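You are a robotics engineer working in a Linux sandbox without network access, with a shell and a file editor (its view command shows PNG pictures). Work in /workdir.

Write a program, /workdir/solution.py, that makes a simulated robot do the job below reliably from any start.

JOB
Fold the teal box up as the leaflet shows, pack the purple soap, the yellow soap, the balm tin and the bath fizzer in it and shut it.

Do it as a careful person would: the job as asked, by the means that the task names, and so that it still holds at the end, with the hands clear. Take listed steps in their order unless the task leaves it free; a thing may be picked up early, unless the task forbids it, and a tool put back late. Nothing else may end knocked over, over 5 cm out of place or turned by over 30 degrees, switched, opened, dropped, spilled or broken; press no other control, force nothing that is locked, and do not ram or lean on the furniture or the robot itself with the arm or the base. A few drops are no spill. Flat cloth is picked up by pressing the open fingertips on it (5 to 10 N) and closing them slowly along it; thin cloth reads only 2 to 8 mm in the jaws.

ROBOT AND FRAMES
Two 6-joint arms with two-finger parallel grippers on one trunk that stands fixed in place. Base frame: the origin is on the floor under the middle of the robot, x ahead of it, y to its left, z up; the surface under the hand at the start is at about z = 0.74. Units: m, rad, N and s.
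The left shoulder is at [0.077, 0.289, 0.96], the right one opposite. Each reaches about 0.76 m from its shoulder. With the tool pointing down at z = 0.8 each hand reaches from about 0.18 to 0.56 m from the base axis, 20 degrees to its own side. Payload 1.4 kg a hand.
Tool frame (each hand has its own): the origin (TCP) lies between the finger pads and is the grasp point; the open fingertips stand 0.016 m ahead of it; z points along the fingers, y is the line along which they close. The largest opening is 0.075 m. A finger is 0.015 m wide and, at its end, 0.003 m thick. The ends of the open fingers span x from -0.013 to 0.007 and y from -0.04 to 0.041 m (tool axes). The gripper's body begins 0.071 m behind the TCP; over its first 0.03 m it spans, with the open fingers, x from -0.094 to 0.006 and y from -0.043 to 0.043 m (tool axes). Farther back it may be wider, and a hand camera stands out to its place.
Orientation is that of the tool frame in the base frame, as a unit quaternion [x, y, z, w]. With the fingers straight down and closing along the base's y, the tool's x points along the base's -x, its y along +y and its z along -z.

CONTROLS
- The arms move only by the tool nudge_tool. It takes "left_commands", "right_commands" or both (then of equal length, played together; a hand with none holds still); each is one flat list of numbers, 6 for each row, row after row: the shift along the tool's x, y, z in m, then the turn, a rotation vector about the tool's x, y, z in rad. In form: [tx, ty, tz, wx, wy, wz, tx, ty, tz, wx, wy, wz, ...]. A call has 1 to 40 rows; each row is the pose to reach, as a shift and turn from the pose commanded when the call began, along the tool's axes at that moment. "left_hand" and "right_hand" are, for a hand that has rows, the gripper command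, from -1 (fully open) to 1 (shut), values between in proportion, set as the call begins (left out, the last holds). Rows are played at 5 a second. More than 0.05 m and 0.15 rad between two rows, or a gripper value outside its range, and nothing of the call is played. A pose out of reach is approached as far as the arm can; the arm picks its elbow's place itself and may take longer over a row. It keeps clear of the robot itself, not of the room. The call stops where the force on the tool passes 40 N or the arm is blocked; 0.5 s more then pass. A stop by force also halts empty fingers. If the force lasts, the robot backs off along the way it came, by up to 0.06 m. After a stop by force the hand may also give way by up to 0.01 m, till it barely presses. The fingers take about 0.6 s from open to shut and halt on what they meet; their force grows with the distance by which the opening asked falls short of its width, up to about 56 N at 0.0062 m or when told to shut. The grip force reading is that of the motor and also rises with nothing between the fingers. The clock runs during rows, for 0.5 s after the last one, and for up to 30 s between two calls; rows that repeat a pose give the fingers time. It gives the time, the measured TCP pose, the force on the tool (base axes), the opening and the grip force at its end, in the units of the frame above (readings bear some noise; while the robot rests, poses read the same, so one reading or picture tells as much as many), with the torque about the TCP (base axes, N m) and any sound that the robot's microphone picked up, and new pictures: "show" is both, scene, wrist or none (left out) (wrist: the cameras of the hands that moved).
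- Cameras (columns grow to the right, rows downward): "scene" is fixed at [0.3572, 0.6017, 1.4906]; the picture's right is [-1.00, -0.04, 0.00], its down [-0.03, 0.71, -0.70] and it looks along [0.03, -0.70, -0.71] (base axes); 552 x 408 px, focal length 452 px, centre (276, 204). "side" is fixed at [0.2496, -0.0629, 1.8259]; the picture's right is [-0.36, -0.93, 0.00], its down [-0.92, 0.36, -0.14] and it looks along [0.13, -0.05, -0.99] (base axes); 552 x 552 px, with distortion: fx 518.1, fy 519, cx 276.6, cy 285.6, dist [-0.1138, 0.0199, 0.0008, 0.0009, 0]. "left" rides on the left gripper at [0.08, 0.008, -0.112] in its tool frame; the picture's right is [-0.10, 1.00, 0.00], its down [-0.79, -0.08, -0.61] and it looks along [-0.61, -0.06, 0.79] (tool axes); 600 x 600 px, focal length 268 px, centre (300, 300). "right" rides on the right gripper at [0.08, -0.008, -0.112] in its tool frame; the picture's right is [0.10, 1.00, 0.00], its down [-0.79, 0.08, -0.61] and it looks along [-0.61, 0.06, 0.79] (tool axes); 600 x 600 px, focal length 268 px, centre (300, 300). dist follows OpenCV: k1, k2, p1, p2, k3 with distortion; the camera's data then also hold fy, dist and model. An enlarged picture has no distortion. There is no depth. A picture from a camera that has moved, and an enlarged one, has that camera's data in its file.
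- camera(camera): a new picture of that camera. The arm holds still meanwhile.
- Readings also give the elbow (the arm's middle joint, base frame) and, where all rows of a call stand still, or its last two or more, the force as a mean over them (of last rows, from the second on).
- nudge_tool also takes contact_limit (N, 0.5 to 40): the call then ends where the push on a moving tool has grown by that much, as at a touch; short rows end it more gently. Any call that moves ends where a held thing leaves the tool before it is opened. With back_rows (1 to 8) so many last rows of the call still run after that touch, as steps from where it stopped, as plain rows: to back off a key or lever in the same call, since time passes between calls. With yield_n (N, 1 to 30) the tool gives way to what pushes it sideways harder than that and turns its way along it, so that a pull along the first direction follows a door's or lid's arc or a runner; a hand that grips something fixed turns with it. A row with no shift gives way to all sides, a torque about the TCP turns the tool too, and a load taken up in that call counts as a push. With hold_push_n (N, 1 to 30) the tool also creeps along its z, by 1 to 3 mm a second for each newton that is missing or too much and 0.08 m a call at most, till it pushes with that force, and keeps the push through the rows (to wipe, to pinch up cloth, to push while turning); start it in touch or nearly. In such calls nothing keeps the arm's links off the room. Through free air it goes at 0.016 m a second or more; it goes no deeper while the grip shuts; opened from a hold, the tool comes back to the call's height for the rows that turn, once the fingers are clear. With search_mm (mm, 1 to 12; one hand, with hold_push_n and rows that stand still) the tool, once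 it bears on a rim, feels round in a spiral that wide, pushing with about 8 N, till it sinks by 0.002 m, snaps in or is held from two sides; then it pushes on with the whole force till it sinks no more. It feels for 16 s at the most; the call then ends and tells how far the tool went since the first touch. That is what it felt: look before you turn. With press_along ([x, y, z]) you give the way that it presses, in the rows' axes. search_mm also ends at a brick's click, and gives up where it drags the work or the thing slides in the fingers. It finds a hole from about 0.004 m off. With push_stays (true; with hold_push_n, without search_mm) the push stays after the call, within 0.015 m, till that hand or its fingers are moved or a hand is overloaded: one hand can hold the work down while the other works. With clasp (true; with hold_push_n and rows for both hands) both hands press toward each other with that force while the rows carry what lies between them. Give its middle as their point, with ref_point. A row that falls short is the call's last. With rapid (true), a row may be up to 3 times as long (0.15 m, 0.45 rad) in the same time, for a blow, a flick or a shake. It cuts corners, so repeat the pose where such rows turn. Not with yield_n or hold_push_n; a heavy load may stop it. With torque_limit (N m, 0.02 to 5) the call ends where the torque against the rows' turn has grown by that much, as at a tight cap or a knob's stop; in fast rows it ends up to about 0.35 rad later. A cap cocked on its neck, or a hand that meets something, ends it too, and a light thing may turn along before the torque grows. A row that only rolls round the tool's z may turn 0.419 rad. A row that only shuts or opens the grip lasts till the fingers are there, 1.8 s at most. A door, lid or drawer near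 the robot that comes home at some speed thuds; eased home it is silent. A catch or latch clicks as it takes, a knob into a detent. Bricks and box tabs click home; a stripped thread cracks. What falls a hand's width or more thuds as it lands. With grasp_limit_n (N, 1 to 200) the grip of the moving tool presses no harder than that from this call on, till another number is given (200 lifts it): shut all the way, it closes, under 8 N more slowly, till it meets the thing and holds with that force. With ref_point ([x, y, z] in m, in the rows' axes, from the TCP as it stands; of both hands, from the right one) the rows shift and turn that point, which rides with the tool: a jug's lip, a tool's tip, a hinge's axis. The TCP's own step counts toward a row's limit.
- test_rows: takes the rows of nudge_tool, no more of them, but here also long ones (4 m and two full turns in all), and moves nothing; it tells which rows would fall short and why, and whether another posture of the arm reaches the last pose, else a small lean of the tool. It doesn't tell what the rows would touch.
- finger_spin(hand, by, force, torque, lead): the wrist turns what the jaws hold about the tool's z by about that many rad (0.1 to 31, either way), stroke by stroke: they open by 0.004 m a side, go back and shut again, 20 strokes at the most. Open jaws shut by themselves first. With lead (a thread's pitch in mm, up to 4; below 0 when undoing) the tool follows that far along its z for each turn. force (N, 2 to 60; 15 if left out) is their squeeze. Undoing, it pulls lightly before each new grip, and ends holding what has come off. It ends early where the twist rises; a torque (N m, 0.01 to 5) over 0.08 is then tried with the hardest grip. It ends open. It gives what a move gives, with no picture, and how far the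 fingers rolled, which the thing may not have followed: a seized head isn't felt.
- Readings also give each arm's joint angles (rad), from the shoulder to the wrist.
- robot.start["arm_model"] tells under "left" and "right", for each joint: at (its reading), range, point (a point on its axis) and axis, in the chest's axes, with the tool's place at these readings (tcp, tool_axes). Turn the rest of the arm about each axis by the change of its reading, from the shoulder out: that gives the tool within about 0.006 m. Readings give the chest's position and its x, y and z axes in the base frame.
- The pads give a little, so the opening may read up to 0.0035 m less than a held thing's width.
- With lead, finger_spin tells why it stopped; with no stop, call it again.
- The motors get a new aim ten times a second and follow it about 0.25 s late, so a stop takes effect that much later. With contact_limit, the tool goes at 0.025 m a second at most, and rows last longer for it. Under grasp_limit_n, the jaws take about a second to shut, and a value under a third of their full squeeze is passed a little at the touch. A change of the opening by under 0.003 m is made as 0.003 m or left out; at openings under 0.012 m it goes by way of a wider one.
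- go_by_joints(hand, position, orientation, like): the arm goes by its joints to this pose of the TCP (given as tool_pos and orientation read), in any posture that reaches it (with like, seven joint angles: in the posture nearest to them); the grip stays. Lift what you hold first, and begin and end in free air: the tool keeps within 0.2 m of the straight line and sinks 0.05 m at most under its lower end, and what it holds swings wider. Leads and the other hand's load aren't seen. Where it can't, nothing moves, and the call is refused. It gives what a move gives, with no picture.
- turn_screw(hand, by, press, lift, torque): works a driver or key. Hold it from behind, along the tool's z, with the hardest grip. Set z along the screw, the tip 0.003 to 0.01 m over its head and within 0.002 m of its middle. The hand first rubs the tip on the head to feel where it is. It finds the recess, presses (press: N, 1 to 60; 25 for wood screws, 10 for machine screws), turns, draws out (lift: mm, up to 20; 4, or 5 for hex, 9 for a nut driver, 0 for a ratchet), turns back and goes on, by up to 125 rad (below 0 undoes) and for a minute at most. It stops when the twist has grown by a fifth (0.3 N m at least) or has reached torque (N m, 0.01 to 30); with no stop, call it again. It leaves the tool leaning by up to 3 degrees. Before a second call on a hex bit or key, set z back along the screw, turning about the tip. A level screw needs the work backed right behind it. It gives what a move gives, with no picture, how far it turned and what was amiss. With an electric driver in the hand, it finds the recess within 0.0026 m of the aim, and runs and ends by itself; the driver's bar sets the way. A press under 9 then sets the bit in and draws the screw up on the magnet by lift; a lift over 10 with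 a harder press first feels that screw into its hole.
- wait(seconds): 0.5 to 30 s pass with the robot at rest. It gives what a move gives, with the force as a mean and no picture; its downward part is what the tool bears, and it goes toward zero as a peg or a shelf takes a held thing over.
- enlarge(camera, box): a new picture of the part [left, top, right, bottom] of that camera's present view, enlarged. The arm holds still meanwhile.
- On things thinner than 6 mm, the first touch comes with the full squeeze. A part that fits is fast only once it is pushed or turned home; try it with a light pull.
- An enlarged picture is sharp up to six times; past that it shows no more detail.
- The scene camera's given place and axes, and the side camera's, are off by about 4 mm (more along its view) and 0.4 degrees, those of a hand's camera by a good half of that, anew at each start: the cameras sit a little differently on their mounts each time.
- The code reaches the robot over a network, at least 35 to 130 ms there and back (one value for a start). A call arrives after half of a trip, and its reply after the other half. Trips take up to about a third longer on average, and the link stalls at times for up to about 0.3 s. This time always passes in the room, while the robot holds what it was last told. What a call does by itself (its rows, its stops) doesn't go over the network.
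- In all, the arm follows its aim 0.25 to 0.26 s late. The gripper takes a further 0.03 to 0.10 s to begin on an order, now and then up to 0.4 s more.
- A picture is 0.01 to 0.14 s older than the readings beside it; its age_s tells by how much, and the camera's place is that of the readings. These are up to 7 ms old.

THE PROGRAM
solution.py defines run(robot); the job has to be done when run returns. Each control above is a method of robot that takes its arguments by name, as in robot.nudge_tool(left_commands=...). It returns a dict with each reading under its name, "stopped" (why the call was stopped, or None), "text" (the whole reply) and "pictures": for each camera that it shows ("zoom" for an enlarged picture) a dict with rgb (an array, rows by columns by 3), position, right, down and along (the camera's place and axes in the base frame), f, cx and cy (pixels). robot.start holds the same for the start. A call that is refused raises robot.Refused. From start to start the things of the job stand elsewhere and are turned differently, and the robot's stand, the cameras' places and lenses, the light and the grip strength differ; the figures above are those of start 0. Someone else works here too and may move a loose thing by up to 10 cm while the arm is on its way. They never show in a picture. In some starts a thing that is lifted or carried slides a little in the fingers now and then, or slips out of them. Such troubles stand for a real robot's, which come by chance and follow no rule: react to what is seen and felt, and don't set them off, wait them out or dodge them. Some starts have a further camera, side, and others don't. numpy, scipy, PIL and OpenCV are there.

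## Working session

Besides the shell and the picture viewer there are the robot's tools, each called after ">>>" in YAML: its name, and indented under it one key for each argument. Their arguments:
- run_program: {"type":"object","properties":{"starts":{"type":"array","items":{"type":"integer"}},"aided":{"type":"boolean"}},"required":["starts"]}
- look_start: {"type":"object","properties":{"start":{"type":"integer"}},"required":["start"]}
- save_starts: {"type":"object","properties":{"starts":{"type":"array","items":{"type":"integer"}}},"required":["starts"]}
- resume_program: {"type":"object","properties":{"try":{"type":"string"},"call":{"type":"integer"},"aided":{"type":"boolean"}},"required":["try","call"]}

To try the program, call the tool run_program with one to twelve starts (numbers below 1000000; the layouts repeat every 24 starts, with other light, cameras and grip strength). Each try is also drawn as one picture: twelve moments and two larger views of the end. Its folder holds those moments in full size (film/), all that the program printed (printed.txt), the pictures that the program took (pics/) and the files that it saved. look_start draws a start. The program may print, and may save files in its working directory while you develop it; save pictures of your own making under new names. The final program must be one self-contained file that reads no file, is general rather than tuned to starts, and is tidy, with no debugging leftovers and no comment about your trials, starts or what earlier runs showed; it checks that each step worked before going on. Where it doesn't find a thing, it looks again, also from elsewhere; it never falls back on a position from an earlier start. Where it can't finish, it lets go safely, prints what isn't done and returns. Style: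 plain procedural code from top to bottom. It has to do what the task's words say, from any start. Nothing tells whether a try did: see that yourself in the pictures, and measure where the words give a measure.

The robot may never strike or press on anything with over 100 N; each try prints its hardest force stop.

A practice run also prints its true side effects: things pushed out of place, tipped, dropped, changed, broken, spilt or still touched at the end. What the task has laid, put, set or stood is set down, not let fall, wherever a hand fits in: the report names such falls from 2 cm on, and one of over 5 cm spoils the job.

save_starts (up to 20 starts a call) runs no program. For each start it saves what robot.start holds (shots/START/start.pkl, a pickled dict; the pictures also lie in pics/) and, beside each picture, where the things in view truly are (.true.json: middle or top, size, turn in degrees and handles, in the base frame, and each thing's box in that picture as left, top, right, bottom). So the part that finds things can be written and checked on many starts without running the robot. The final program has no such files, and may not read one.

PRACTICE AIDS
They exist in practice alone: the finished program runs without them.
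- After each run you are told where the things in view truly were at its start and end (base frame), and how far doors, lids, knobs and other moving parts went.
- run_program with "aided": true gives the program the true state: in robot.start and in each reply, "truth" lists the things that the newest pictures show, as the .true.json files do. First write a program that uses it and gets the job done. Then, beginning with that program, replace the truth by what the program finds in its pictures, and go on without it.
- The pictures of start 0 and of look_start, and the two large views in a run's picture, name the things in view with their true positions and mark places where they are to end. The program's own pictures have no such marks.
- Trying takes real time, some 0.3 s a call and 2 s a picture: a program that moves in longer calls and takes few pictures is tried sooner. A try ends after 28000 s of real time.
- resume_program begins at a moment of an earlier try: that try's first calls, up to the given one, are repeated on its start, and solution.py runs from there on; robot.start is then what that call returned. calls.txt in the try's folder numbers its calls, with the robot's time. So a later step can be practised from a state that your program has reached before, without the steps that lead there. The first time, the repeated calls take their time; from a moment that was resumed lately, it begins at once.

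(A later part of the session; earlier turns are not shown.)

```bash
cd /workdir && sed -n 300,720p solution.py
```

```text
def panel(parent, point, axis, corners):
    """A panel of the flat blank (given in mm) with points along the edges of both its faces."""
    p = np.array(corners) / 1000
    if np.sum(p[:, 0] * np.roll(p[:, 1], -1) - p[:, 1] * np.roll(p[:, 0], -1)) < 0:
        p = p[::-1]
    rim, along = [], []
    for a, b in zip(p, np.roll(p, -1, 0)):
        length = np.linalg.norm(b - a)
        count = max(1, round(length / 0.005))
        for z in (HALF, -HALF):
            rim += [[*(a + (b - a) * (i + 0.5) / count), z] for i in range(count)]
            along += [[*((b - a) / length), 0]] * count
    grid = np.mgrid[-0.17:0.3:0.014, -0.133:0.135:0.014].reshape(2, -1).T
    face = [[*g, 0] for g in grid if cv2.pointPolygonTest(np.float32(p * 1000), tuple(g * 1000), False) > 0]
    return SimpleNamespace(parent=parent, point=np.array([*point, 0]) / 1000, axis=np.array([*axis, 0.0]),
                           corners=p, rim=np.array(rim), along=np.array(along), face=np.array(face).reshape(-1, 3))


def blank():
    panels = {
        'base': panel(None, (0, 0), (1, 0), mirrored([(-76.5, 91.5), (76.5, 91.5)])),
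        'front': panel('base', (-76.5, 0), (0, 1), mirrored([(-119.5, 92.5), (-76.5, 92.5)])),
        'top': panel('front', (-119.5, 0), (0, 1), mirrored([(-126.5, 92.5), (-119.5, 92.5)])),
        'inner': panel('top', (-126.5, 0), (0, 1), mirrored(
            [(-167.5, 34), (-170.5, 34), (-170.5, 66.5), (-167.5, 66.5), (-167.5, 85.5), (-126.5, 88.5)])),
        'back': panel('base', (76.5, 0), (0, -1), mirrored([(76.5, 91.5), (120.5, 91.5)])),
        'lid': panel('back', (120.5, 0), (0, -1), mirrored([(120.5, 88), (263.5, 88)])),
        'tuck': panel('lid', (263.5, 0), (0, -1), mirrored([(263.5, 82), (298.6, 70.5)]))}
    wall = [(-74.4, 91.5), (74.4, 91.5), (74.4, 134.4), (-74.4, 134.4)]
    wing = [(126.5, 88), (127.5, 94), (132, 101), (142.5, 109), (164, 122), (243.6, 122), (257, 88)]
    for h, s in SIGN.items():
        panels[h + ' side'] = panel('base', (0, 91.5 * s), (s, 0), [(x, s * y) for x, y in wall])
        for name, end, tip in ((' front ear', -1, 129.2), (' back ear', 1, 124)):
            ear = [(73.3, 95), (tip, 95), (tip, 122), (tip - 20.4, 132.6), (73.3, 132.6)]
            panels[h + name] = panel(h + ' side', (73.3 * end, 0), (0, -end), [(end * x, s * y) for x, y in ear])
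        panels[h + ' wing'] = panel('lid', (0, 88 * s), (s, 0), [(x, s * y) for x, y in wing])
    return panels


PANELS = blank()


def box_frame(place=None):
    x, y, yaw = S.place if place is None else place
    return pose(turn([0, 0, yaw]), [x, y, TABLE + HALF])


def panel_poses(place, folds):
    poses = {'base': box_frame(place)}
    for name, p in PANELS.items():
        if p.parent:
            R = turn(p.axis * np.radians(folds.get(name, 0)))
            poses[name] = poses[p.parent] @ pose(R, p.point - R @ p.point)
    return poses


# ---------------------------------------------------------------- pictures

GRIPPER = np.s_[380:, 105:525]  # the part of a hand camera's picture that shows the gripper's body


def make_view(h, picture):
    """A hand camera's picture, colour-balanced on the card and sorted into card, background and the rest."""
    rgb = cv2.GaussianBlur(picture['rgb'].astype(np.float32), (0, 0), 0.7)
    total = rgb.sum(2) + 12
    card = ((rgb[..., 1] - rgb[..., 0]) / total > 0.12) & ((rgb[..., 2] - rgb[..., 0]) / total > 0.08)
    if h not in S.balance and card.sum() > 3000:
        S.balance[h] = np.float32([40, 80, 74] / np.median(rgb[card], 0))
    rgb *= S.balance.get(h, 1)
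    red, green, blue = cv2.split(rgb)
    total = red + green + blue + 12
    teal = np.minimum(green - red, 1.3 * (blue - red)) / total
    clear = (teal < 0.03) & ((((red - blue) / total > 0.125) & (total > 100)) | (total > 260))
    clear[GRIPPER] = False
    given = pose(np.c_[picture['right'], picture['down'], picture['along']], picture['position'])
    return SimpleNamespace(hand=h, rgb=rgb, red=red, teal=teal, clear=np.float32(clear),
                           vote=np.float32(teal > 0.1) - clear, f=picture['f'],
                           centre=np.array([picture['cx'], picture['cy']]), q=link_joints(h),
                           mount=np.linalg.inv(reading(h)) @ given, error=np.zeros(6))


def take_views(hands=HANDS):
    return [make_view(h, S.robot.camera(camera=h)['pictures'][h]) for h in hands]


def camera_pose(view, calibration=None):
    c = S.calibration[view.hand] if calibration is None else calibration
    return nudged(true_pose(view.hand, view.q, c) @ pose(turn(c[12:]), c[9:12]) @ view.mount, view.error)


def nudged(C, e):
    return pose(turn(e[3:]) @ C[:3, :3], C[:3, 3] + e[:3])


def project(view, C, points):
    d = (points - C[:3, 3]) @ C[:3, :3]
    return d[..., :2] / np.maximum(d[..., 2:], 0.001) * view.f + view.centre


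def lookup(image, uv):
    u, v = np.float32(uv[..., 0] - 0.5), np.float32(uv[..., 1] - 0.5)
    return cv2.remap(image, u, v, cv2.INTER_LINEAR, borderMode=cv2.BORDER_CONSTANT)


def in_front(corners, near=0.02):
    """The part of a polygon, in camera axes, that lies in front of the camera."""
    if corners[:, 2].min() >= near:
        return corners
    kept = []
    for a, b in zip(corners, np.roll(corners, -1, 0)):
        if a[2] >= near:
            kept.append(a)
        if (a[2] >= near) != (b[2] >= near):
            kept.append(a + (b - a) * (near - a[2]) / (b[2] - a[2]))
    return np.array(kept)


def silhouette(view, C, poses):
    mask = np.zeros(view.red.shape, np.uint8)
    inverse = np.linalg.inv(C)
    for name, M in poses.items():
        A = inverse @ M
        for z in (HALF, -HALF):
            d = in_front(PANELS[name].corners @ A[:3, :2].T + z * A[:3, 2] + A[:3, 3])
            if len(d) > 2:
                uv = d[:, :2] / d[:, 2:] * view.f + view.centre - 0.5
                cv2.fillPoly(mask, [np.int32(np.round(uv * 16))], 1, shift=4)
    return mask


def find_edges(view, C, poses, reach):
    """For points on the model's outline: their panel, their place on it, the edge seen near by, its normal."""
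    names = list(poses)
    which = np.concatenate([[i] * len(PANELS[n].rim) for i, n in enumerate(names)])
    local = np.concatenate([PANELS[n].rim for n in names])
    points = np.concatenate([apply(poses[n], PANELS[n].rim) for n in names])
    twins = np.concatenate([apply(poses[n], PANELS[n].rim * [1, 1, -1]) for n in names])
    along = np.concatenate([PANELS[n].along @ poses[n][:3, :3].T for n in names])
    uv = project(view, C, points)
    t = project(view, C, points + 0.001 * along) - uv
    normal = np.c_[t[:, 1], -t[:, 0]] / (np.linalg.norm(t, axis=1, keepdims=True) + 1e-12)
    mask = silhouette(view, C, poses)
    size = np.array(mask.shape[::-1])

    def covered(distance):
        q = np.clip(uv + distance * normal, 0, size - 1).astype(int)
        return mask[q[:, 1], q[:, 0]] > 0

    normal[covered(2) & ~covered(-2)] *= -1
    keep = covered(-2) & ~covered(2) & ~covered(5) & ~covered(8) & (uv > 4).all(1) & (uv < size - 4).all(1)
    keep &= ((points - C[:3, 3]) @ C[:3, 2] > 0.03) & (((project(view, C, twins) - uv) * normal).sum(1) <= 0)
    which, local, uv, normal = which[keep], local[keep], uv[keep], normal[keep]
    if not keep.any():
        return which, local, uv, normal
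    s = np.arange(-reach - 9, reach + 5)
    line = uv[:, None] + s[None, :, None] * normal[:, None]
    teal, clear, red = (lookup(image, line) for image in (view.teal, view.clear, view.red))
    k = np.arange(9, len(s) - 4)
    good = (np.max([teal[:, k - d] for d in (2, 3, 5, 7, 9)], 0) > 0.1) & (clear[:, k - 3] < 0.5)
    good &= (clear[:, k + 3] > 0.5) & (clear[:, k + 4] > 0.5)
    rise = np.pad(red[:, 2:] - red[:, :-2], ((0, 0), (1, 1)))
    score = good * rise[:, k] * np.exp(-0.5 * (s[k] / (reach + 1)) ** 2)
    row, best = np.arange(len(uv)), k[score.argmax(1)]
    a, b, c = rise[row, best - 1], rise[row, best], rise[row, best + 1]
    offset = s[best] + np.clip(0.5 * (a - c) / np.minimum(a - 2 * b + c, -1e-3), -1, 1)
    found = score.max(1) > 5
    return which[found], local[found], (uv + offset[:, None] * normal)[found], normal[found]


def upmost(name):
    """The greatest angle at which a flap can stay; seen edge-on, it may seem to lean farther in."""
    return 82 if name.endswith('side') else 108


def pose_stack(state, hinges):
    folds = {**S.folds, **dict(zip(hinges, np.degrees(state[3:])))}
    return panel_poses(state[:3], folds)


def fit(views, hinges=(), spread=(0.01, 0.01, 0.06), calibrate=None, reaches=(20, 14, 9, 6, 4, 3)):
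    """Fit the box's place, the given hinges and, if a prior is given, the arms' calibration to the outline."""
    n = 3 + len(hinges)
    x = np.concatenate([S.place, np.radians([S.folds[k] for k in hinges]), *S.calibration.values(),
                        np.zeros(6 * len(views))])
    sigma = np.concatenate([spread, np.full(len(hinges), 0.15), *[calibrate or [1e-7] * 15] * 2,
                            ([0.0012] * 3 + [0.004] * 3) * len(views)])
    start = x.copy()
    for view in views:
        view.error = np.zeros(6)
    for reach in reaches:
        poses = pose_stack(x[:n], hinges)
        edges = [find_edges(view, camera_pose(view), poses, reach) for view in views]
        for _ in range(2):
            stacks = [np.array(list(pose_stack(x[:n] + d, hinges).values())) for d in [0, *1e-5 * np.eye(n)]]
            H, g = np.diag(sigma ** -2.0), (x - start) / sigma ** 2
            for i, (view, (which, local, uv, normal)) in enumerate(zip(views, edges)):
                C = camera_pose(view)
                points = [np.einsum('nij,nj->ni', A[which, :3, :3], local) + A[which, :3, 3] for A in stacks]
                cameras = [nudged(C, d) for d in 1e-5 * np.eye(6)]
                columns = [*range(n), *range(n + 30 + 6 * i, n + 36 + 6 * i)]
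                if calibrate:
                    cameras += [camera_pose(view, S.calibration[view.hand] + d) for d in 1e-5 * np.eye(15)]
                    columns += list(n + 15 * HANDS.index(view.hand) + np.arange(15))
                seen = [project(view, C, p) for p in points] + [project(view, D, points[0]) for D in cameras]
                misses = ((np.array(seen) - uv) * normal).sum(2)
                J, scale = (misses[1:] - misses[0]).T / 1e-5, max(0.7, reach / 4)
                weight = 1 / (scale ** 2 + misses[0] ** 2)
                H[np.ix_(columns, columns)] += J.T @ (J * weight[:, None])
                g[columns] += J.T @ (weight * misses[0])
                view.matches = int(np.sum(np.abs(misses[0]) < 1))
            x = x - np.linalg.solve(H, g)
            S.calibration = {h: x[n + 15 * i:n + 15 * i + 15] for i, h in enumerate(HANDS)}
            for i, view in enumerate(views):
                view.error = x[n + 30 + 6 * i:n + 36 + 6 * i]
    S.place = x[:3]
    S.folds.update({name: min(angle, upmost(name)) for name, angle in zip(hinges, np.degrees(x[3:n]))})


def agreement(views):
    """The share of the model's silhouette, as far as it isn't hidden, in which card is seen."""
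    poses = panel_poses(S.place, S.folds)
    inside = [cv2.erode(silhouette(v, camera_pose(v), poses), np.ones((11, 11), np.uint8)) > 0 for v in views]
    votes = np.concatenate([cv2.medianBlur(np.uint8(v.vote + 1), 15)[mask] - 1.0 for v, mask in zip(views, inside)])
    return 1 - np.sum(votes < 0) / (np.sum(votes != 0) + 500)


def search_place(views, reach, swing):
    """Coarse search for the box's place round the one last known."""
    poses = panel_poses((0, 0, 0), S.folds)
    for view in views:
        view.error = np.zeros(6)
    points = np.concatenate([apply(poses[n], PANELS[n].face) for n in PANELS])
    for step in (0.02, 0.006):
        shifts = np.mgrid[-reach:reach + 1e-6:step, -reach:reach + 1e-6:step].reshape(2, -1).T + S.place[:2]
        best = []
        for yaw in S.place[2] + np.arange(-swing, swing + 1e-6, 5 * step):
            trial = points @ turn([0, 0, yaw]).T + np.c_[shifts, np.zeros(len(shifts))][:, None]
            score = sum(lookup(v.vote, project(v, camera_pose(v), trial)).sum(1) for v in views)
            best.append((score.max(), *shifts[score.argmax()], yaw))
        S.place = np.array(max(best)[1:])
        reach, swing = 0.024, 0.12


def cover(views, folds):
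    """The pixels of card, less those of background, within the silhouette of the box folded like this."""
    poses = panel_poses(S.place, folds)
    return sum(np.sum(v.vote[silhouette(v, camera_pose(v), poses) > 0]) for v in views)


def search_folds(views, hinges):
    """Coarse search for the angles of these hinges, leaning to the expected ones."""
    expected = dict(S.folds)
    for name in list(hinges) * min(2, len(hinges)):
        S.folds[name] = max([expected[name], *range(0, upmost(name) + 1, 6)],
                            key=lambda angle: cover(views, {**S.folds, name: angle}) - 1.5 * abs(angle - expected[name]))


def mask_things(view):
    """Take the things to pack and the inside of the tray out of a view, so that they aren't mistaken for the table."""
    shapes = [(THINGS[name].flat * [1.3, 1.4, 1]) @ turn([0, 0, yaw]).T + [x, y, TABLE]
              for name, (x, y, yaw) in S.things.items()]
    if S.folds['inner'] > 45:
        shapes.append(apply(box_frame(), outline(0.14, 0.17, 0.005, (0.022,))))
    inverse = np.linalg.inv(camera_pose(view))
    for points in shapes:
        d = in_front(apply(inverse, np.r_[points, points - [0, 0, 0.02]]))
        if len(d) > 2:
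            hull = cv2.convexHull(np.int32(d[:, :2] / d[:, 2:] * view.f + view.centre))
            cv2.fillConvexPoly(view.clear, hull, 0)
    view.vote = np.float32(view.teal > 0.1) - view.clear


def locate(views, hinges=()):
    """Update the box's place and these hinges from the views; False if the model doesn't match them."""
    place, folds, fits = S.place, dict(S.folds), {}
    for view in views:
        mask_things(view)
    for reach, swing in ((0, 0), (0.06, 0.3), (0.16, 0.8)):
        S.place, S.folds = place, dict(folds)
        if reach:
            search_place(views, reach, swing)
        fit(views, reaches=(20, 14, 9))
        search_folds(views, hinges)
        fit(views, hinges, reaches=(14, 9, 6, 4, 3))
        share, matches = agreement(views), sum(v.matches for v in views)
        if share > 0.95 and matches > 60:
            fits[matches] = S.place, S.folds
            if share > 0.985:
                break
    S.place, S.folds = fits[max(fits)] if fits else (place, folds)
    return bool(fits)


def mount_error(views):
    """How far the camera is from its given place on the hand, judged by where it shows the open fingertips."""
    view = views[0]
    finger = np.mean([v.vote != 0 for v in views], 0) < 0.4
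    tips = []
    for u, v in project(view, view.mount, np.array([[0.006, 0.039, 0.016], [0.006, -0.039, 0.016]])).astype(int):
        rows, columns = np.nonzero(finger[v - 12:v + 25, u - 15:u + 15])
        if len(rows) < 60:
            return np.zeros(3)
        tips.append([u - 14.5 + np.average(columns, weights=np.clip(rows[30] + 1 - rows, 0, None)),
                     v - 11.5 + rows[:30].mean()])
    rays = np.c_[(tips - view.centre) / view.f, [1, 1]] @ view.mount[:3, :3].T
    rays /= rays[:, 2:]
    seen = view.mount[:3, 3] + rays.mean(0) * 0.078 / (rays[0, 1] - rays[1, 1])
    return np.clip([0.0046, -0.0002, 0.0113] - seen, -0.007, 0.007)


def calibrate(views, yaw):
    """Find the flat blank, turned about like this, and with it as the target each arm's joint, base and camera errors."""
    S.place, S.folds = np.array([0.45 - 0.065 * np.cos(yaw), 0.0, yaw]), {name: 0.0 for name in PANELS}
    S.calibration = {h: np.zeros(15) for h in HANDS}
    for h in HANDS:
        S.calibration[h][9:12] = mount_error([v for v in views if v.hand == h])
    search_place(views[:4], 0.2, 1.6)
    prior = [0.012, 0.006, 0.006, 0.07, 0.035, 0.06] + [0.0015] * 3 + [0.001] * 3 + [0.004] * 3
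    fit(views, spread=(0.03, 0.03, 0.2), calibrate=prior, reaches=(70, 60, 50, 45, 40, 35, 30, 25, 18, 12, 8, 5, 4, 3))
    matches = min(np.median([v.matches for v in views if v.hand == h]) for h in HANDS)
    return np.median([agreement([v]) for v in views]) > 0.99 and matches > 70


# ---------------------------------------------------------------- the things to pack, in pictures

def outline(length, width, radius, heights):
    """Points round a thing with rounded corners, at these heights above its foot."""
    points = []
    for angle in np.arange(7.5, 360, 15):
        way = np.array(cos_sin(angle))
        points += [[*(np.sign(way) * [length / 2 - radius, width / 2 - radius] + radius * way), z] for z in heights]
    return np.array(points)


SOAP = SimpleNamespace(width=0.042, length=0.066, flat=outline(0.0635, 0.0395, 0.004, (0.002, 0.021)))
SOAP_ON_EDGE = outline(0.0635, 0.02, 0.003, (0.002, 0.04))
THINGS = {'purple soap': SOAP, 'yellow soap': SOAP,
          'balm tin': SimpleNamespace(width=0.043, length=None, flat=outline(0.043, 0.043, 0.0215, (0.02,))),
          'bath fizzer': SimpleNamespace(width=0.046, length=None, flat=outline(0.045, 0.045, 0.0225, (0.002, 0.023)))}
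WAYS = np.array(cos_sin(np.arange(0, 360, 15)))


def colour_masks(view):
    """Where each thing's colour is in a view, and where there is bare table or card."""
    logs = np.log(view.rgb + 4)
    red, blue = logs[..., 0] - logs[..., 1], logs[..., 2] - logs[..., 1]
    green = view.rgb[..., 1]
    wood = (red > 0.1) & (red < 0.33) & (blue < -0.28) & (blue > -0.65) & (green > 30)
    card = view.teal > 0.08
    light = np.float32(wood * green + card * 1.3 * green)
    light = (cv2.blur(light, (91, 91)) + 1) / (cv2.blur(np.float32(wood | card), (91, 91)) + 0.01)
    return {'purple soap': (blue > 0.1) & (red > 0.08),
            'yellow soap': (blue < -0.78) & (green > 0.5 * light),
            'balm tin': (blue > -0.27) & (np.abs(red - 0.04) < 0.13) & (green > light),
            'bath fizzer': (red + 0.7 * blue > 0.14) & (blue > -0.3) & (blue < 0.1) & (green > 0.25 * light),
            'label': (blue > -0.27) & (np.abs(red - 0.04) < 0.13) & (green > 0.8 * light), 'ground': wood | card}


def on_level(view, C, uv, z):
    """The point at this height that a pixel shows."""
    ray = C[:3, :3] @ [*(uv - view.centre) / view.f, 1]
    return C[:3, 3] + ray * (z - C[2, 3]) / min(ray[2], -0.01)


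def fit_shape(view, C, shape, hull):
    """The place (x, y, yaw) at which the shape has this outline in the view, the misfit and a pixel's size there."""
    start = on_level(view, C, hull.mean(0), TABLE + 0.015)
    scale = (start - C[:3, 3]) @ C[:3, 2] / view.f
    target = (hull @ WAYS).max(0)

    def misses(x):
        points = shape @ turn([0, 0, x[2]]).T + [x[0], x[1], TABLE]
        return scale * ((project(view, C, points) @ WAYS).max(0) - target)

    x = min(([*start[:2], yaw] for yaw in np.arange(0, 3.1, 0.26)), key=lambda x: np.std(misses(x)))
    for _ in range(4):
        J = np.array([(misses(x + d) - misses(x)) / 1e-4 for d in 1e-4 * np.eye(3)]).T
        x = x - np.linalg.solve(J.T @ J + 1e-5 * np.eye(3), J.T @ misses(x))
    return x, np.sqrt(np.mean(misses(x) ** 2)), scale


def outlines(colour, label):
    """The outlines of the patches of a colour. A soap's far rim may look pale, so each is also given with its label."""
    def patches(mask):
        mask = cv2.morphologyEx(np.uint8(mask), cv2.MORPH_CLOSE, np.ones((5, 5), np.uint8))
        hulls = [cv2.convexHull(c)[:, 0] for c in cv2.findContours(mask, cv2.RETR_EXTERNAL, cv2.CHAIN_APPROX_SIMPLE)[0]]
        return [np.float32(hull + 0.5) for hull in hulls if 60 < cv2.contourArea(hull) < 30000]

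    hulls = patches(colour)
    for hull, white in product(hulls, patches(label)):
        if cv2.intersectConvexConvex(hull, white)[0] > 0.15 * cv2.contourArea(white):
            middle = (white.min(0) + white.max(0)) / 2
            hulls.append(np.r_[hull, middle + 1.13 * (white - middle)])
    return [hull for hull in hulls if hull.min() > 2 and hull.max() < len(colour) - 2]


def spot_things(views):
    """The best sighting of each thing that lies in full view on the table or the card."""
    best = {}
    for view in views:
        C, masks = camera_pose(view), colour_masks(view)
        for name, thing in THINGS.items():
            shapes = [thing.flat] + [SOAP_ON_EDGE] * (thing is SOAP)
            for hull, shape in product(outlines(masks[name], masks['label'] & (thing is SOAP)), shapes):
                place, misfit, scale = fit_shape(view, C, shape, hull)
                ring = hull[(hull @ WAYS).argmax(0)] + WAYS.T * 0.007 / scale
                free = lookup(np.float32(masks['ground']), ring[None]).mean()
                doubt = misfit + 2 * scale + 0.008 * (1 - free) + 0.001 * (shape is SOAP_ON_EDGE)
                likely = misfit < 0.0023 and free > (0.75 if name == 'balm tin' else 0.55) and 0.1 < place[0] < 0.8
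                if likely and doubt < best.get(name, [1])[0]:
                    best[name] = doubt, place
                    S.on_edge[name] = shape is SOAP_ON_EDGE
    return {name: place for name, (_, place) in best.items()}


# ---------------------------------------------------------------- looking round and backing off

OPEN, SHUT = 0.075, 0.0
```

```bash
cd /workdir && sed -n 720,1270p solution.py
```

```text
def own_side(h, M):
    """A pose given for the left hand, mirrored if the hand is the right one."""
    flip = np.diag([1.0, SIGN[h], 1.0, 1.0])
    return flip @ M @ flip


def home(h):
    return own_side(h, pose(DOWN, [0.30, 0.14, 0.95]))


def aside(h):
    return own_side(h, pose(DOWN, [0.30, 0.25, 0.95]))


def go_home():
    move({h: home(h) for h in HANDS}, {h: OPEN for h in HANDS}, by_joints=True, grasp_limit_n=200)


def rise(hands, height):
    """Lift the fingertips straight up to a height above the table."""
    move({h: shifted(aimed(h), [0, 0, max(0.0, TABLE + height - apply(aimed(h), TIP)[2])]) for h in hands})


def back_off():
    """Let go of whatever is held and take both hands up and home."""
    for _ in range(3):
        try:
            relax(*HANDS)
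            move({}, {h: min(OPEN, jaws(h) + 0.014) for h in HANDS}, linger=2, grasp_limit_n=200)
            rise(HANDS, 0.1)
            go_home()
            for h in HANDS:
                regain(h)
            return
        except Failed:
            pass


def persist(step, *args, tries=4):
    """Do a step; where it fails, back off and try again."""
    for failures in range(tries):
        S.failures = failures
        try:
            return step(*args)
        except Failed:
            if failures == tries - 1:
                raise
            back_off()


def views_from(R, place, middle=0.0):
    """Pictures from both hands, the left one at this pose and the right one opposite, about the line y = `middle`."""
    move({h: shifted(own_side(h, pose(R, place)), [0, middle, 0]) for h in HANDS}, {h: OPEN for h in HANDS},
         by_joints=True, linger=1)
    return take_views()


def find_blank(middle):
    """Look at the flat box in postures like those of the work, calibrate on it and note the things in view."""
    S.balance = {}
    views = [view for R, place in (
        (DOWN, (0.30, 0.14, 0.95)), (DOWN, (0.27, 0.13, 0.86)), (DOWN, (0.42, 0.13, 0.86)),
        (Rz(-90) @ DOWN, (0.38, 0.16, 0.86)), (Rx(-40) @ Rz(-90) @ DOWN, (0.40, 0.15, 0.86)),
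        (Rx(-45) @ DOWN, (0.36, 0.15, 0.84)), (Ry(-30) @ DOWN, (0.38, 0.13, 0.93)),
        (Rz(25) @ DOWN, (0.31, 0.14, 0.88))) for view in views_from(R, place, middle)]
    if not any(calibrate(views, yaw) for yaw in (0, np.pi)):
        raise Failed('the flat box was not found')
    S.things.update(spot_things(views))


def find_box(*hinges):
    """Measure the box and these hinges from above, and from elsewhere if it isn't seen there."""
    for R, place in ((DOWN, (0.30, 0.14, 0.95)), (Rz(-50) @ DOWN, (0.33, 0.22, 0.95)),
                     (Ry(-25) @ DOWN, (0.34, 0.18, 0.97))):
        if locate(views_from(R, place), hinges):
            return
    raise Failed('the box was not found')


def look(h, *hinges):
    """Measure the box from where a hand hovers, and make sure that it still lies where the hand expects it."""
    place = S.place
    if not locate(take_views([h]), hinges):
        raise Failed('the box was lost from sight')
    if np.linalg.norm((S.place - place) * [1, 1, 0.15]) > 0.025:
        raise Failed('the box has been moved')


# ---------------------------------------------------------------- hands on the box

def spot(x, y, R):
    """A place on the flat card for the shut fingertips, with the hand's orientation, in the box frame."""
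    return pose(R, [x, y, HALF + 0.0015] - R @ TIP)


def pin(h, place, height=0.0, force=0.0):
    """The aim for a hand above such a place, or pressing on it."""
    return pressing(h, shifted(box_frame() @ place, [0, 0, height]), [0, 0, -force])


def hinge(name, along=0.0):
    """A crease's frame: x along it, y toward the flat flap's edge, z out of the inner face of its parent."""
    p = PANELS[name]
    axes = np.c_[p.axis, np.cross([0, 0, 1], p.axis), [0, 0, 1]]
    return panel_poses(S.place, S.folds)[p.parent] @ pose(axes, p.point + along * p.axis)


def at_hinge(h, F, camera, lean, place, outward=0.0, force=(0, 0)):
    """The aim for a hand that closes across the crease F, leans outward and has its camera toward `camera` degrees.

    The point this far outward from between the fingertips is put at `place`, (y, z) in F, and presses with `force`."""
    flip = 1 if F[:2, 0] @ cos_sin(camera) < 0 else -1
    R = Rx(-lean) @ Rz(90 - 90 * flip) @ DOWN
    point = TIP + [0, flip * outward, 0]
    return pressing(h, F @ pose(R, [0, *place] - R @ point), F[:3, :3] @ [0, *force], point)


def in_hinge(h, F, outward=0.0):
    """Where the point this far outward from between the fingertips is, as (y, z) in F."""
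    M = np.linalg.inv(F) @ where(h)
    return apply(M, TIP + [0, np.sign(M[1, 1]) * outward, 0])[1:]


def on_wall(h, name, along, camera, lean, radius=0.019):
    """The fingers round a flap that stands up, their tips this far from its crease."""
    above_things = 0.007 * (name == 'front')
    return at_hinge(h, hinge(name, along), camera, lean, polar(radius + above_things, S.folds[name]))


def grip_wall(force, h, *wall):
    """Come down round such a flap and grip it."""
    move({h: on_wall(h, *wall, 0.08)}, {h: 0.034}, by_joints=True)
    move({h: on_wall(h, *wall)}, step=0.02)
    move({}, {h: SHUT}, linger=4, grasp_limit_n=force)
    if not 0.001 < jaws(h) < 0.014:
        raise Failed('the card is not between the fingers')


def let_go(h):
    move({}, {h: 0.034}, linger=1, grasp_limit_n=200)
    rise([h], 0.085)


# ---------------------------------------------------------------- placing the box

FLAT_PLACE = np.array([0.38, 0.078, 0.0])  # the front toward the robot
TURNED_PLACE = np.array([0.367, -0.055, np.pi / 2])  # the front to the right, the lid to the left
PIVOT = np.array([0.38, 0.11])  # where there is room to turn the blank round
TURNED = Rz(-90)  # from the base's axes to those of the turned box
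CAMERA, BODY = np.array([0.1, 0.0, -0.112]), np.array([-0.094, 0.0, -0.09])  # the hand's outermost points


def body_margin(M):
    """Millimetres to spare between a hand at this pose and the robot's trunk."""
    return 1000 * (apply(M, [CAMERA, BODY])[:, 0].min() - 0.17)


def next_place(goal):
    """Where the next stroke takes the flat blank. For a long turn it goes to the pivot first and is turned there."""
    yaw = S.place[2]
    if abs(goal[2] - yaw) < 1:
        return goal
    if np.linalg.norm(apply(box_frame(), [0.04, 0, 0])[:2] - PIVOT) < 0.05:
        yaw += 0.8 * np.sign(goal[2] - yaw)
    return np.array([*(PIVOT - polar(0.04, np.degrees(yaw))), yaw])


def slide_blank(goal):
    """Press on the flat blank with both hands, far apart, and slide it. They go past the goal, because they slip."""
    start, beyond = S.place, np.array([0.018, 0.018, 0.13])
    end = goal + np.clip(0.45 * (goal - start), -beyond, beyond)
    midway = (start + end)[2] / 2
    across = turn([0, 0, -midway]) @ [0, 0.12 + 0.035 * np.sin(midway) ** 2, 0]

    def on_blank(h, x, place, height):
        R = turn([0, 0, place[2] - midway]) @ own_side(h, pose(Rx(-15) @ Rz(-30) @ DOWN, 0))[:3, :3]
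        return pose(R, apply(box_frame(place), [x, 0, HALF + 0.001 + height] + SIGN[h] * across) - R @ TIP)

    def ease(x):
        poses = [(h, on_blank(h, x, place, z)) for h in HANDS for place in (start, end) for z in (0, 0.06)]
        return min(min(reach_margin(h, M), body_margin(M), 20) for h, M in poses)

    def aim(h, place, height, force=0, drag=0):
        return pressing(h, on_blank(h, hub, place, height), drag * np.clip(felt(h), -4, 4) * [1, 1, 0] - [0, 0, force])

    hub = max((0.02, 0.05, -0.01, 0.08, -0.04, 0.19), key=ease)
    move({h: aim(h, start, 0.06) for h in HANDS}, {h: SHUT for h in HANDS}, by_joints=True)
    move({h: [aim(h, start, 0.01), aim(h, start, 0), aim(h, start, 0, 5)] for h in HANDS}, step=0.012)
    for t in (0.15, 0.35, 0.55, 0.78, 1, 1):
        move({h: aim(h, start + (end - start) * [t * t, t, t], 0, 5, 1) for h in HANDS}, step=0.012)
    move({h: [aim(h, end, 0.002), aim(h, end, 0.06)] for h in HANDS})
    S.place = goal


def shifts_to(goal):
    """The motions that take the box ever farther along the way to the goal."""
    return [box_frame(S.place + t * (goal - S.place)) @ np.linalg.inv(box_frame()) for t in np.linspace(0, 1, 7)]


def packed(name):
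    x, y, _ = apply(np.linalg.inv(box_frame()), [*S.things[name][:2], TABLE])
    return abs(x) < 0.05 and abs(y) < 0.065


def tow_box(goal, force, h, *wall):
    """Grip a wall with this force and bring the box to the goal, with whatever lies in it."""
    shifts = shifts_to(goal)
    path = [T @ on_wall(h, *wall) for T in shifts]
    move({OTHER[h]: aside(OTHER[h])}, by_joints=True)
    grip_wall(force, h, *wall)
    move({h: path}, step=0.02, linger=1)
    push_along(h, path[-1:], 2)
    for name in filter(packed, S.things):
        S.things[name] = apply(shifts[-1], S.things[name]) + [0, 0, goal[2] - S.place[2]]
    S.place = goal


def drag_box(goal, walls):
    """Take the box by the handiest of these walls and drag it."""
    def ease(h, M):
        return min(reach_margin(h, M), reach_margin(h, shifted(M, [0, 0, 0.06])), body_margin(M), 60 + 500 * SIGN[h] * M[1, 3])

    grips = [(h, name, 0, np.degrees(S.place[2]) + camera, lean) for h in HANDS for name in walls
             for camera in ((90, 270) if name == 'front' else (0, 180)) for lean in (0, -8)]
    best = max(grips, key=lambda g: min(ease(g[0], T @ on_wall(*g)) for T in shifts_to(goal)))
    tow_box(goal, 15, *best)
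    let_go(best[0])


def place_box(goal, slack, *hinges, about=0.0):
    """Measure the box and these hinges; bring it to the goal if it is off by more than the slack at x = `about`."""
    for allowed in [slack / (1 + S.failures) if S.failures > 1 else slack] + [slack] * 8:
        find_box(*hinges)
        off = apply(box_frame() - box_frame(goal), [about, 0, 0]) + [0, 0, 0.15 * (S.place - goal)[2]]
        if np.linalg.norm(off) < allowed:
            return
        walls = [name for name in ('left side', 'right side') if S.folds[name] > 45]
        if walls:
            drag_box(goal, ['front'] if S.folds['inner'] > 80 else walls)
        else:
            slide_blank(next_place(goal))
    raise Failed('the box could not be brought into reach')


# ---------------------------------------------------------------- folding a flap

def crease(name, width, along, camera):
    """Break the crease of a flap that lies flat.

    One fingertip holds the card down inside the crease. The other is squeezed on the flap's edge and rolls it up,
    briskly, because it creeps off so thin an edge."""
    def astride(gap, roll, height=0.0, force=(0, 0), share=0.0):
        span = gap + 0.004
        place = [width - 0.068, HALF + height] + share * polar(span, roll)
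        return at_hinge(h, hinge(name, along), camera, -roll, place, (share - 0.5) * span, force)

    h = 'left'
    move({'right': aside('right'), h: pose(Rz(camera - 180) @ DOWN, (0.36, 0.14, 0.91))}, by_joints=True)
    move({h: astride(OPEN, -2, 0.06)}, by_joints=True)
    look(h)
    move({h: astride(OPEN, -2, 0.008)}, step=0.02)
    settle({h: astride(OPEN, -2, 0.008)})
    move({h: [astride(OPEN, -2, 0, (0, -n), 0.5) for n in (0, 8, 22)]}, step=0.01, linger=1)
    move({h: astride(0.066, -2, 0, (0, -22), 0.5)}, {h: 0.035}, linger=4, grasp_limit_n=16)
    move({h: [astride(jaws(h) - 0.005 * t, 620 * width * t - 2, 0, (-7, -25)) for t in (0.25, 0.5, 0.75, 1)]}, step=0.047)
    move({h: astride(0.064, 10, 0, (0, -8))}, step=0.014)
    move({h: astride(0.07, 2, 0.002)}, {h: OPEN}, step=0.012, grasp_limit_n=200)
    move({h: astride(OPEN, -2, 0.06)})
    S.folds[name] = 15


def fold_over(h, name, width, along, camera, hold, far, seconds):
    """Take a creased flap up by its edge, fold it to `far` degrees and keep it there; it springs back to over half."""
    g, F, gap, start = OTHER[h], hinge(name, along), 0.026, S.folds[name]
    edge, top = polar(width, start)
    past, height = polar(0.68 * width, min(110, far - 10))
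    level, flex = np.clip(top - 0.014, 0, height), -0.003

    def finger(y, z, force=(0, 0)):
        return at_hinge(h, F, camera, 14, (y, z), gap / 2, force)

    def fingertip():
        return in_hinge(h, F, gap / 2)

    def on_edge(angle):
        """The fingertip rises with the edge, so that their friction helps it along and doesn't jam it."""
        y, z = polar(width, angle)
        return finger(y - 0.004, min(z - top + level, height), (-6, np.interp(angle, [15, 35, 55, 75], [0, 2, 2, 1])))

    move({h: finger(edge + 0.011, 0.06), g: pin(g, hold, 0.07)}, {h: gap, g: SHUT}, by_joints=True)
    move({h: [finger(edge + 0.011, level + 0.012), finger(edge + 0.01, level)], g: [pin(g, hold, 0.012), pin(g, hold)]},
         step=0.018)
    move({h: finger(edge + 0.009, level, (0, 0 if level else -1.5)), g: pin(g, hold, 0, 26)}, step=0.012, linger=1)
    if not level:
        move({h: finger(edge - 0.002, 0, (-4, -1.5))}, step=0.01, linger=1)
        flex = np.clip(fingertip()[0] - edge, -0.009, 0.003)
    F = shifted(F, flex * F[:3, 1])
    if start < 50:
        move({h: [on_edge(angle) for angle in np.linspace(start, 75, 7)]}, step=0.006)
        if not -0.8 * width < fingertip()[0] < 0.45 * width:
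            raise Failed(f'the {name} does not come up')
    for force in np.arange(5 if start < 50 else 2, 10.5):  # in small steps, lest the soft arm leap over the flap
        move({h: finger(max(past, min(0, fingertip()[0] - 0.004)), height, (-force, 0))}, step=0.012)
        if fingertip()[0] < (past + 0.001 if force < 6 else -0.001):
            break
    if not -0.8 * width < fingertip()[0] < 0:
        raise Failed(f'the {name} does not go over')
    y, z = fingertip()
    radius, force = min(np.hypot(y, z), 0.71 * width), max(4.5, -0.9 * felt(h) @ F[:3, 1])
    move({h: [finger(*polar(radius, a), polar(force, a + 90)) for a in np.linspace(np.degrees(np.arctan2(z, y)), far, 5)[1:]]},
         step=0.01)
    pause(seconds)
    S.folds[name] = 0.57 * far
    clear = polar(width, S.folds[name])[0] + 0.014
    move({h: [finger(*polar(radius, a)) for a in np.linspace(far, S.folds[name], 4)[1:]] + [finger(clear, height), finger(clear, 0.06)],
          g: [pin(g, hold, 0, 26)] * 3 + [pin(g, hold), pin(g, hold, 0.05)]}, step=0.02)
    seen = locate(take_views(), [name])
    if not seen:
        find_box(name)


# ---------------------------------------------------------------- the sides and their ears

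def on_base(h):
    """Where a hand holds the base down, out of the other hand's way."""
    return own_side(h, spot(0, 0.058, Rx(-22) @ DOWN))


def crease_side(h):
    name = h + ' side'
    place_box(FLAT_PLACE, 0.02, name)
    if S.folds[name] < 10:
        crease(name, 0.043, -0.02 if h == 'left' else 0.03, 180)


def fold_side(h):
    name = h + ' side'
    place_box(FLAT_PLACE, 0.035, name)
    if S.folds[name] < 7:
        crease_side(h)
        find_box(name)
    fold_over(h, name, 0.043, 0, 180, on_base(OTHER[h]), 142, 8)
    if S.folds[name] < 68:
        raise Failed(f'the {name} does not stay up')


def ear_pose(h, end, angle, force=0.0, clear=0.0, height=0.0):
    """The shut fingertips low against the outer face of an ear at this angle; `end` is -1 in front and 1 behind.

    They rise as the ear turns, so that their friction lifts it and doesn't jam it on the card beneath."""
    c, s = cos_sin(angle)
    out, inward = np.array([end * c, -s, 0]), np.array([-end * s, -c, 0])
    place = [end * 0.0733, 0.0925, np.interp(angle, [12, 70, 115], [0.007, 0.014, 0.02]) + height] + 0.037 * out - (HALF + 0.005 + clear) * inward
    roll = np.interp(angle, [0, 60], [-122, -135]) if end < 0 else np.interp(angle, [0, 125], [-50, 20])
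    tilt = np.interp(angle, [0, 90], [16, 0]) if end > 0 else np.interp(angle, [40, 110], [-12, 0])  # off the leaflet and the trunk
    R = Ry(-tilt) @ Rx(-np.interp(angle, [30, 110], [28, 14])) @ Rz(roll) @ DOWN
    B, lift = box_frame(), np.interp(angle, [0, 25, 85, 115], [0, 2, 2, 0]) * (force > 0)
    return pressing(h, B @ own_side(h, pose(R, place - R @ TIP)), B[:3, :3] @ (force * inward * [1, SIGN[h], 1] + [0, 0, lift]))


def fold_ears(h):
    """Push a side's ears in, far enough for them to stay across the box."""
    g, ears = OTHER[h], {1: h + ' back ear', -1: h + ' front ear'}
    place_box(FLAT_PLACE, 0.025, h + ' side', *ears.values())
    hold = on_base(g)
    move({g: pin(g, hold, 0.07)}, {g: SHUT, h: SHUT}, by_joints=True)
    move({g: [pin(g, hold, 0.015), pin(g, hold), pin(g, hold, 0, 15)]}, step=0.015)
    for end in [end for end, name in ears.items() if S.folds[name] < 72]:
        move({h: ear_pose(h, end, 0, 0, 0.02, 0.06)}, by_joints=True)
        move({h: ear_pose(h, end, 0, 0, 0.02)}, step=0.02)
        move({h: [ear_pose(h, end, angle, np.interp(angle, [0, 25, 55], [1, 2.5, 1]))
                  for angle in (0, 12, 25, 40, 55, 70, 85, 100, 115, 138 if end > 0 else 145)]}, step=0.016)
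        pause(4)
        move({h: [ear_pose(h, end, angle, 0, 0.003) for angle in (115, 95, 75)]
              + [ear_pose(h, end, 65, 0, 0.008, 0.06)]}, step=0.02)
        S.folds[ears[end]] = 85
    move({g: [pin(g, hold), pin(g, hold, 0.07)]}, step=0.02)
    if not locate(views_from(Ry(-10) @ DOWN, (0.44, 0.15, 0.945), 0.06), [h + ' side', *ears.values()]):  # no ear is hidden from here
        raise Failed('the ears were lost from sight')
    if min(S.folds[name] for name in ears.values()) < 65:
        raise Failed(f'the {h} ears do not stay in')


# ---------------------------------------------------------------- the front wall

BEHIND_FRONT = spot(0.0315, 0.012, TURNED @ Rx(-28) @ DOWN)  # where the left hand holds the base of the turned box


def front(lean, place, outward=0.0, force=(0, 0)):
    """The right hand's aim at the front crease of the turned box."""
    return at_hinge('right', hinge('front'), 180, lean, place, outward, force)


def crease_front():
    """Hold the front wall down and tip the box up over it until the crease between them gives."""
    place_box(TURNED_PLACE, 0.013, 'left side', 'right side', 'front')
    if S.folds['front'] > 9:
        return
    F, hold = hinge('front'), spot(-0.0915, 0.008, TURNED @ Rx(30) @ DOWN)
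    move({'right': pin('right', hold, 0.07)}, {'right': SHUT}, by_joints=True)
    grip_wall(14, 'left', 'left side', 0.04, 90, 90 - S.folds['left side'])
    move({'right': [pin('right', hold, 0.012), pin('right', hold), pin('right', hold, 0, 18)]}, step=0.015)
    grip = aimed('left')

    def tipped(angle, force=0):
        G = F @ pose(Rx(-angle), 0) @ np.linalg.inv(F)
        upright = pose(Ry(0.85 * angle * np.sign(F[:3, 0] @ grip[:3, 1])), 0)
        return pressing('left', G @ grip @ upright, force * G[:3, 2])

    move({'left': [tipped(a, n) for a, n in ((10, 1.5), (20, 3), (28, 3.5), (36, 3))]}, step=0.012)
    pause(2)
    move({'left': [tipped(a) for a in (30, 20, 12)]}, step=0.015)
    move({'left': [tipped(a) for a in (9, 6, 3, 0)],
          'right': [pin('right', hold, 0, 3)] + [pin('right', hold, z) for z in (0.004, 0.01, 0.07)]}, step=0.015)
    let_go('left')
    S.folds['front'] = 10
    find_box('front')
    if S.folds['front'] < 8:
        raise Failed('the front wall could not be creased')


def crease_top():
    """Lift the front flap, grip it down to the wall's top and bend it there by lowering the wall again.

    Too shallow a grip would bend the next crease instead, so the grip starts deep and moves out until the top gives."""
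    place_box(TURNED_PLACE, 0.025, 'front', 'top')
    if S.folds['top'] > 14:
        return
    gap = 0.04

    def at_top(angle, lean, lift=0.0):
        return front(lean, polar(radius, angle), force=polar(lift, angle + 90))

    move({'right': front(35, (0.106, 0.05), gap / 2), 'left': pin('left', BEHIND_FRONT, 0.07)},
         {'right': gap, 'left': SHUT}, by_joints=True)
    move({'right': [front(35, (0.104, 0.012), gap / 2), front(35, (0.102, 0.001), gap / 2)],
          'left': [pin('left', BEHIND_FRONT, 0.012), pin('left', BEHIND_FRONT)]}, step=0.018)
    move({'right': front(35, (0.084, 0.001), gap / 2, (-1, 0)), 'left': pin('left', BEHIND_FRONT, 0, 18)}, step=0.012)
    move({'right': [front(35, polar(r, a), gap / 2, polar(2, a + 90)) for r, a in ((0.072, 10), (0.058, 28), (0.046, 48))]},
         step=0.014)
    for radius in (0.0415, 0.044, 0.0465, 0.049):
        move({'right': at_top(55, 35, 2)}, {'right': 0.016}, step=0.008, linger=1)
        move({}, {'right': SHUT}, linger=3, grasp_limit_n=50)
        if jaws('right') < 0.001:
            raise Failed('the front flap is not between the fingers')
        move({'right': [at_top(55, lean, lift) for lean, lift in ((22, -1), (10, -3), (0, -4), (-8, -3))]}, step=0.014, linger=2)
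        move({'right': [at_top(42, -10, -2), at_top(26, -12, -3), at_top(12, -14, -4), at_top(5, -15, -6)]}, step=0.01)
        if in_hinge('right', hinge('front'))[1] < 0.012:
            break
        move({'right': [at_top(60, 0), at_top(55, 35)]}, step=0.012)
        move({}, {'right': 0.016}, linger=2)
    else:
        raise Failed('the top of the front wall does not bend')
    pause(4)
    move({'right': [at_top(20, -8), at_top(40, -10, 1), at_top(60, -13, 3), at_top(30, 10)]}, step=0.012)
    move({}, {'right': gap}, linger=2, grasp_limit_n=200)
    move({'right': front(10, (0.05, 0.1)), 'left': [pin('left', BEHIND_FRONT), pin('left', BEHIND_FRONT, 0.07)]}, step=0.025)
    S.folds.update(front=20, top=50)
    find_box('front', 'top')
    if S.folds['front'] + S.folds['top'] < 45:
        raise Failed('the top of the front wall could not be creased')


def leading(gap, lean, place, force=(0, 0)):
    """The right hand's aim with its inner fingertip at this place."""
    return front(lean, place, -gap / 2 - 0.002, force)


def roll_front():
    """With the inner finger, push the front wall up, its flap over the ears and the inner wall down behind them.

    The flap takes the ears along as it presses the sides upright; easing off lets them spring back to the wall."""
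    gap = 0.05
    move({'right': leading(gap, 10, (0.075, 0.09)), 'left': pin('left', BEHIND_FRONT, 0.07)},
         {'right': gap, 'left': SHUT}, by_joints=True)
    move({'right': [leading(gap, 10, (0.07, z)) for z in (0.06, 0.035, 0.022)],
          'left': [pin('left', BEHIND_FRONT, 0.012), pin('left', BEHIND_FRONT), pin('left', BEHIND_FRONT, 0, 18)]}, step=0.015)
    move({'right': [leading(gap, 10, polar(0.045, angle), polar(n, angle + 90))
                    for angle, n in ((28, 0), (45, 2), (62, 3), (80, 3.5))]}, step=0.012)
    push_along('right', [leading(gap, 10, place) for place in ((-0.004, 0.05), (-0.016, 0.054), (-0.028, 0.052))], 6, 0.008)
    move({'right': [leading(gap, 5, (-0.029, 0.047), (0, -7)), leading(gap, 0, (-0.029, 0.041), (0, -10))]}, step=0.006, linger=1)
    for ease in (0.044, 0.047, 0.05, 0.05):
        if in_hinge('right', hinge('front'))[1] < 0.03:
            break
        move({'right': leading(gap, 0, (-0.029, ease), (-1, -0.5))}, step=0.008, linger=3)
        move({'right': [leading(gap, 0, (-0.03, z), (0, -n)) for z, n in ((0.04, 8), (0.036, 15))]}, step=0.006, linger=2)
    push_along('right', [leading(gap, 0, (-0.032, z)) for z in (0.02, 0.01, 0.002)], 12, 0.008)
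    move({'right': leading(gap, 0, (-0.029, 0), (2.5, -8))}, step=0.006, linger=1)
    floor = in_hinge('right', hinge('front'))[1]
    if floor > 0.014:
        raise Failed('the inner wall does not go down')
    move({'right': leading(gap, 0, (-0.027, floor + 0.007), (3, 1))}, step=0.008, linger=1)
    return floor


def seat_front(floor):
    """Pinch the inner wall upright, then ease the grip and push: the sliding fingers take the tabs into their slots."""
    middle = -0.005
    for height in (0.007, 0.013, 0.01, 0.007, 0.013, 0.01):
        move({'right': front(0, (middle, floor + height))}, {'right': SHUT}, step=0.047, grasp_limit_n=200)
        pause(1)
        if jaws('right') < 0.006:
            raise Failed('the inner wall is not between the fingers')
        if jaws('right') < 0.0105:
            move({}, {'right': SHUT}, linger=5, grasp_limit_n=14)
            move({'right': front(0, in_hinge('right', hinge('front')), force=(0, -21))}, step=0.004, linger=2)
            relax('right')
        if S.clicks:
            return
        middle = in_hinge('right', hinge('front'))[0]
        move({}, {'right': jaws('right') + 0.006}, linger=1, grasp_limit_n=200)
        move({'right': front(0, (middle, floor + 0.012))}, step=0.012)


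def press_front():
    """Press the latched wall home from above."""
    middle = in_hinge('right', hinge('front'))[0]
    move({}, {'right': 0.022}, linger=1, grasp_limit_n=200)
    move({'right': front(0, (middle, 0.056))}, step=0.02)
    move({}, {'right': SHUT}, linger=2)
    for y in (middle - 0.001, middle - 0.004):
        move({'right': front(0, (y, 0.054))}, step=0.02)
        settle({'right': front(0, (y, 0.054))})
        move({'right': [front(0, (y, 0.044), force=(0, -n)) for n in (0, 8, 16, 24)]}, step=0.008, linger=2)
        move({'right': [front(0, (y, 0.047)), front(0, (y, 0.054))]}, step=0.02)
    rise(['right'], 0.1)


def lock_front():
    place_box(TURNED_PLACE, 0.025, 'front', 'top', 'inner')
    S.folds.update(front=50, top=52, inner=25)
    floor = roll_front()
    S.clicks = 0
    seat_front(floor)
    press_front()
    move({'left': [pin('left', BEHIND_FRONT), pin('left', BEHIND_FRONT, 0.09)]}, step=0.02)
    S.folds.update({name: 90 for h in HANDS for name in ('front', 'top', 'inner', h + ' side', h + ' front ear')})
    find_box('front')
    if S.folds['front'] < 78:
        raise Failed('the front wall does not stay up')


# ---------------------------------------------------------------- moving the things

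PAD = np.array([-0.003, 0.0, 0.009])  # the middle of a grip on a thing, in the tool frame
PARKING = {'left': [(0.33, 0.44), (0.425, 0.44), (0.51, 0.40)], 'right': [(0.33, -0.36), (0.33, -0.46), (0.41, -0.41)]}
SLOTS = {'left': [(0.031, 0.042), (0.031, -0.034)], 'right': [(-0.02, 0.042), (-0.02, -0.034)]}
```

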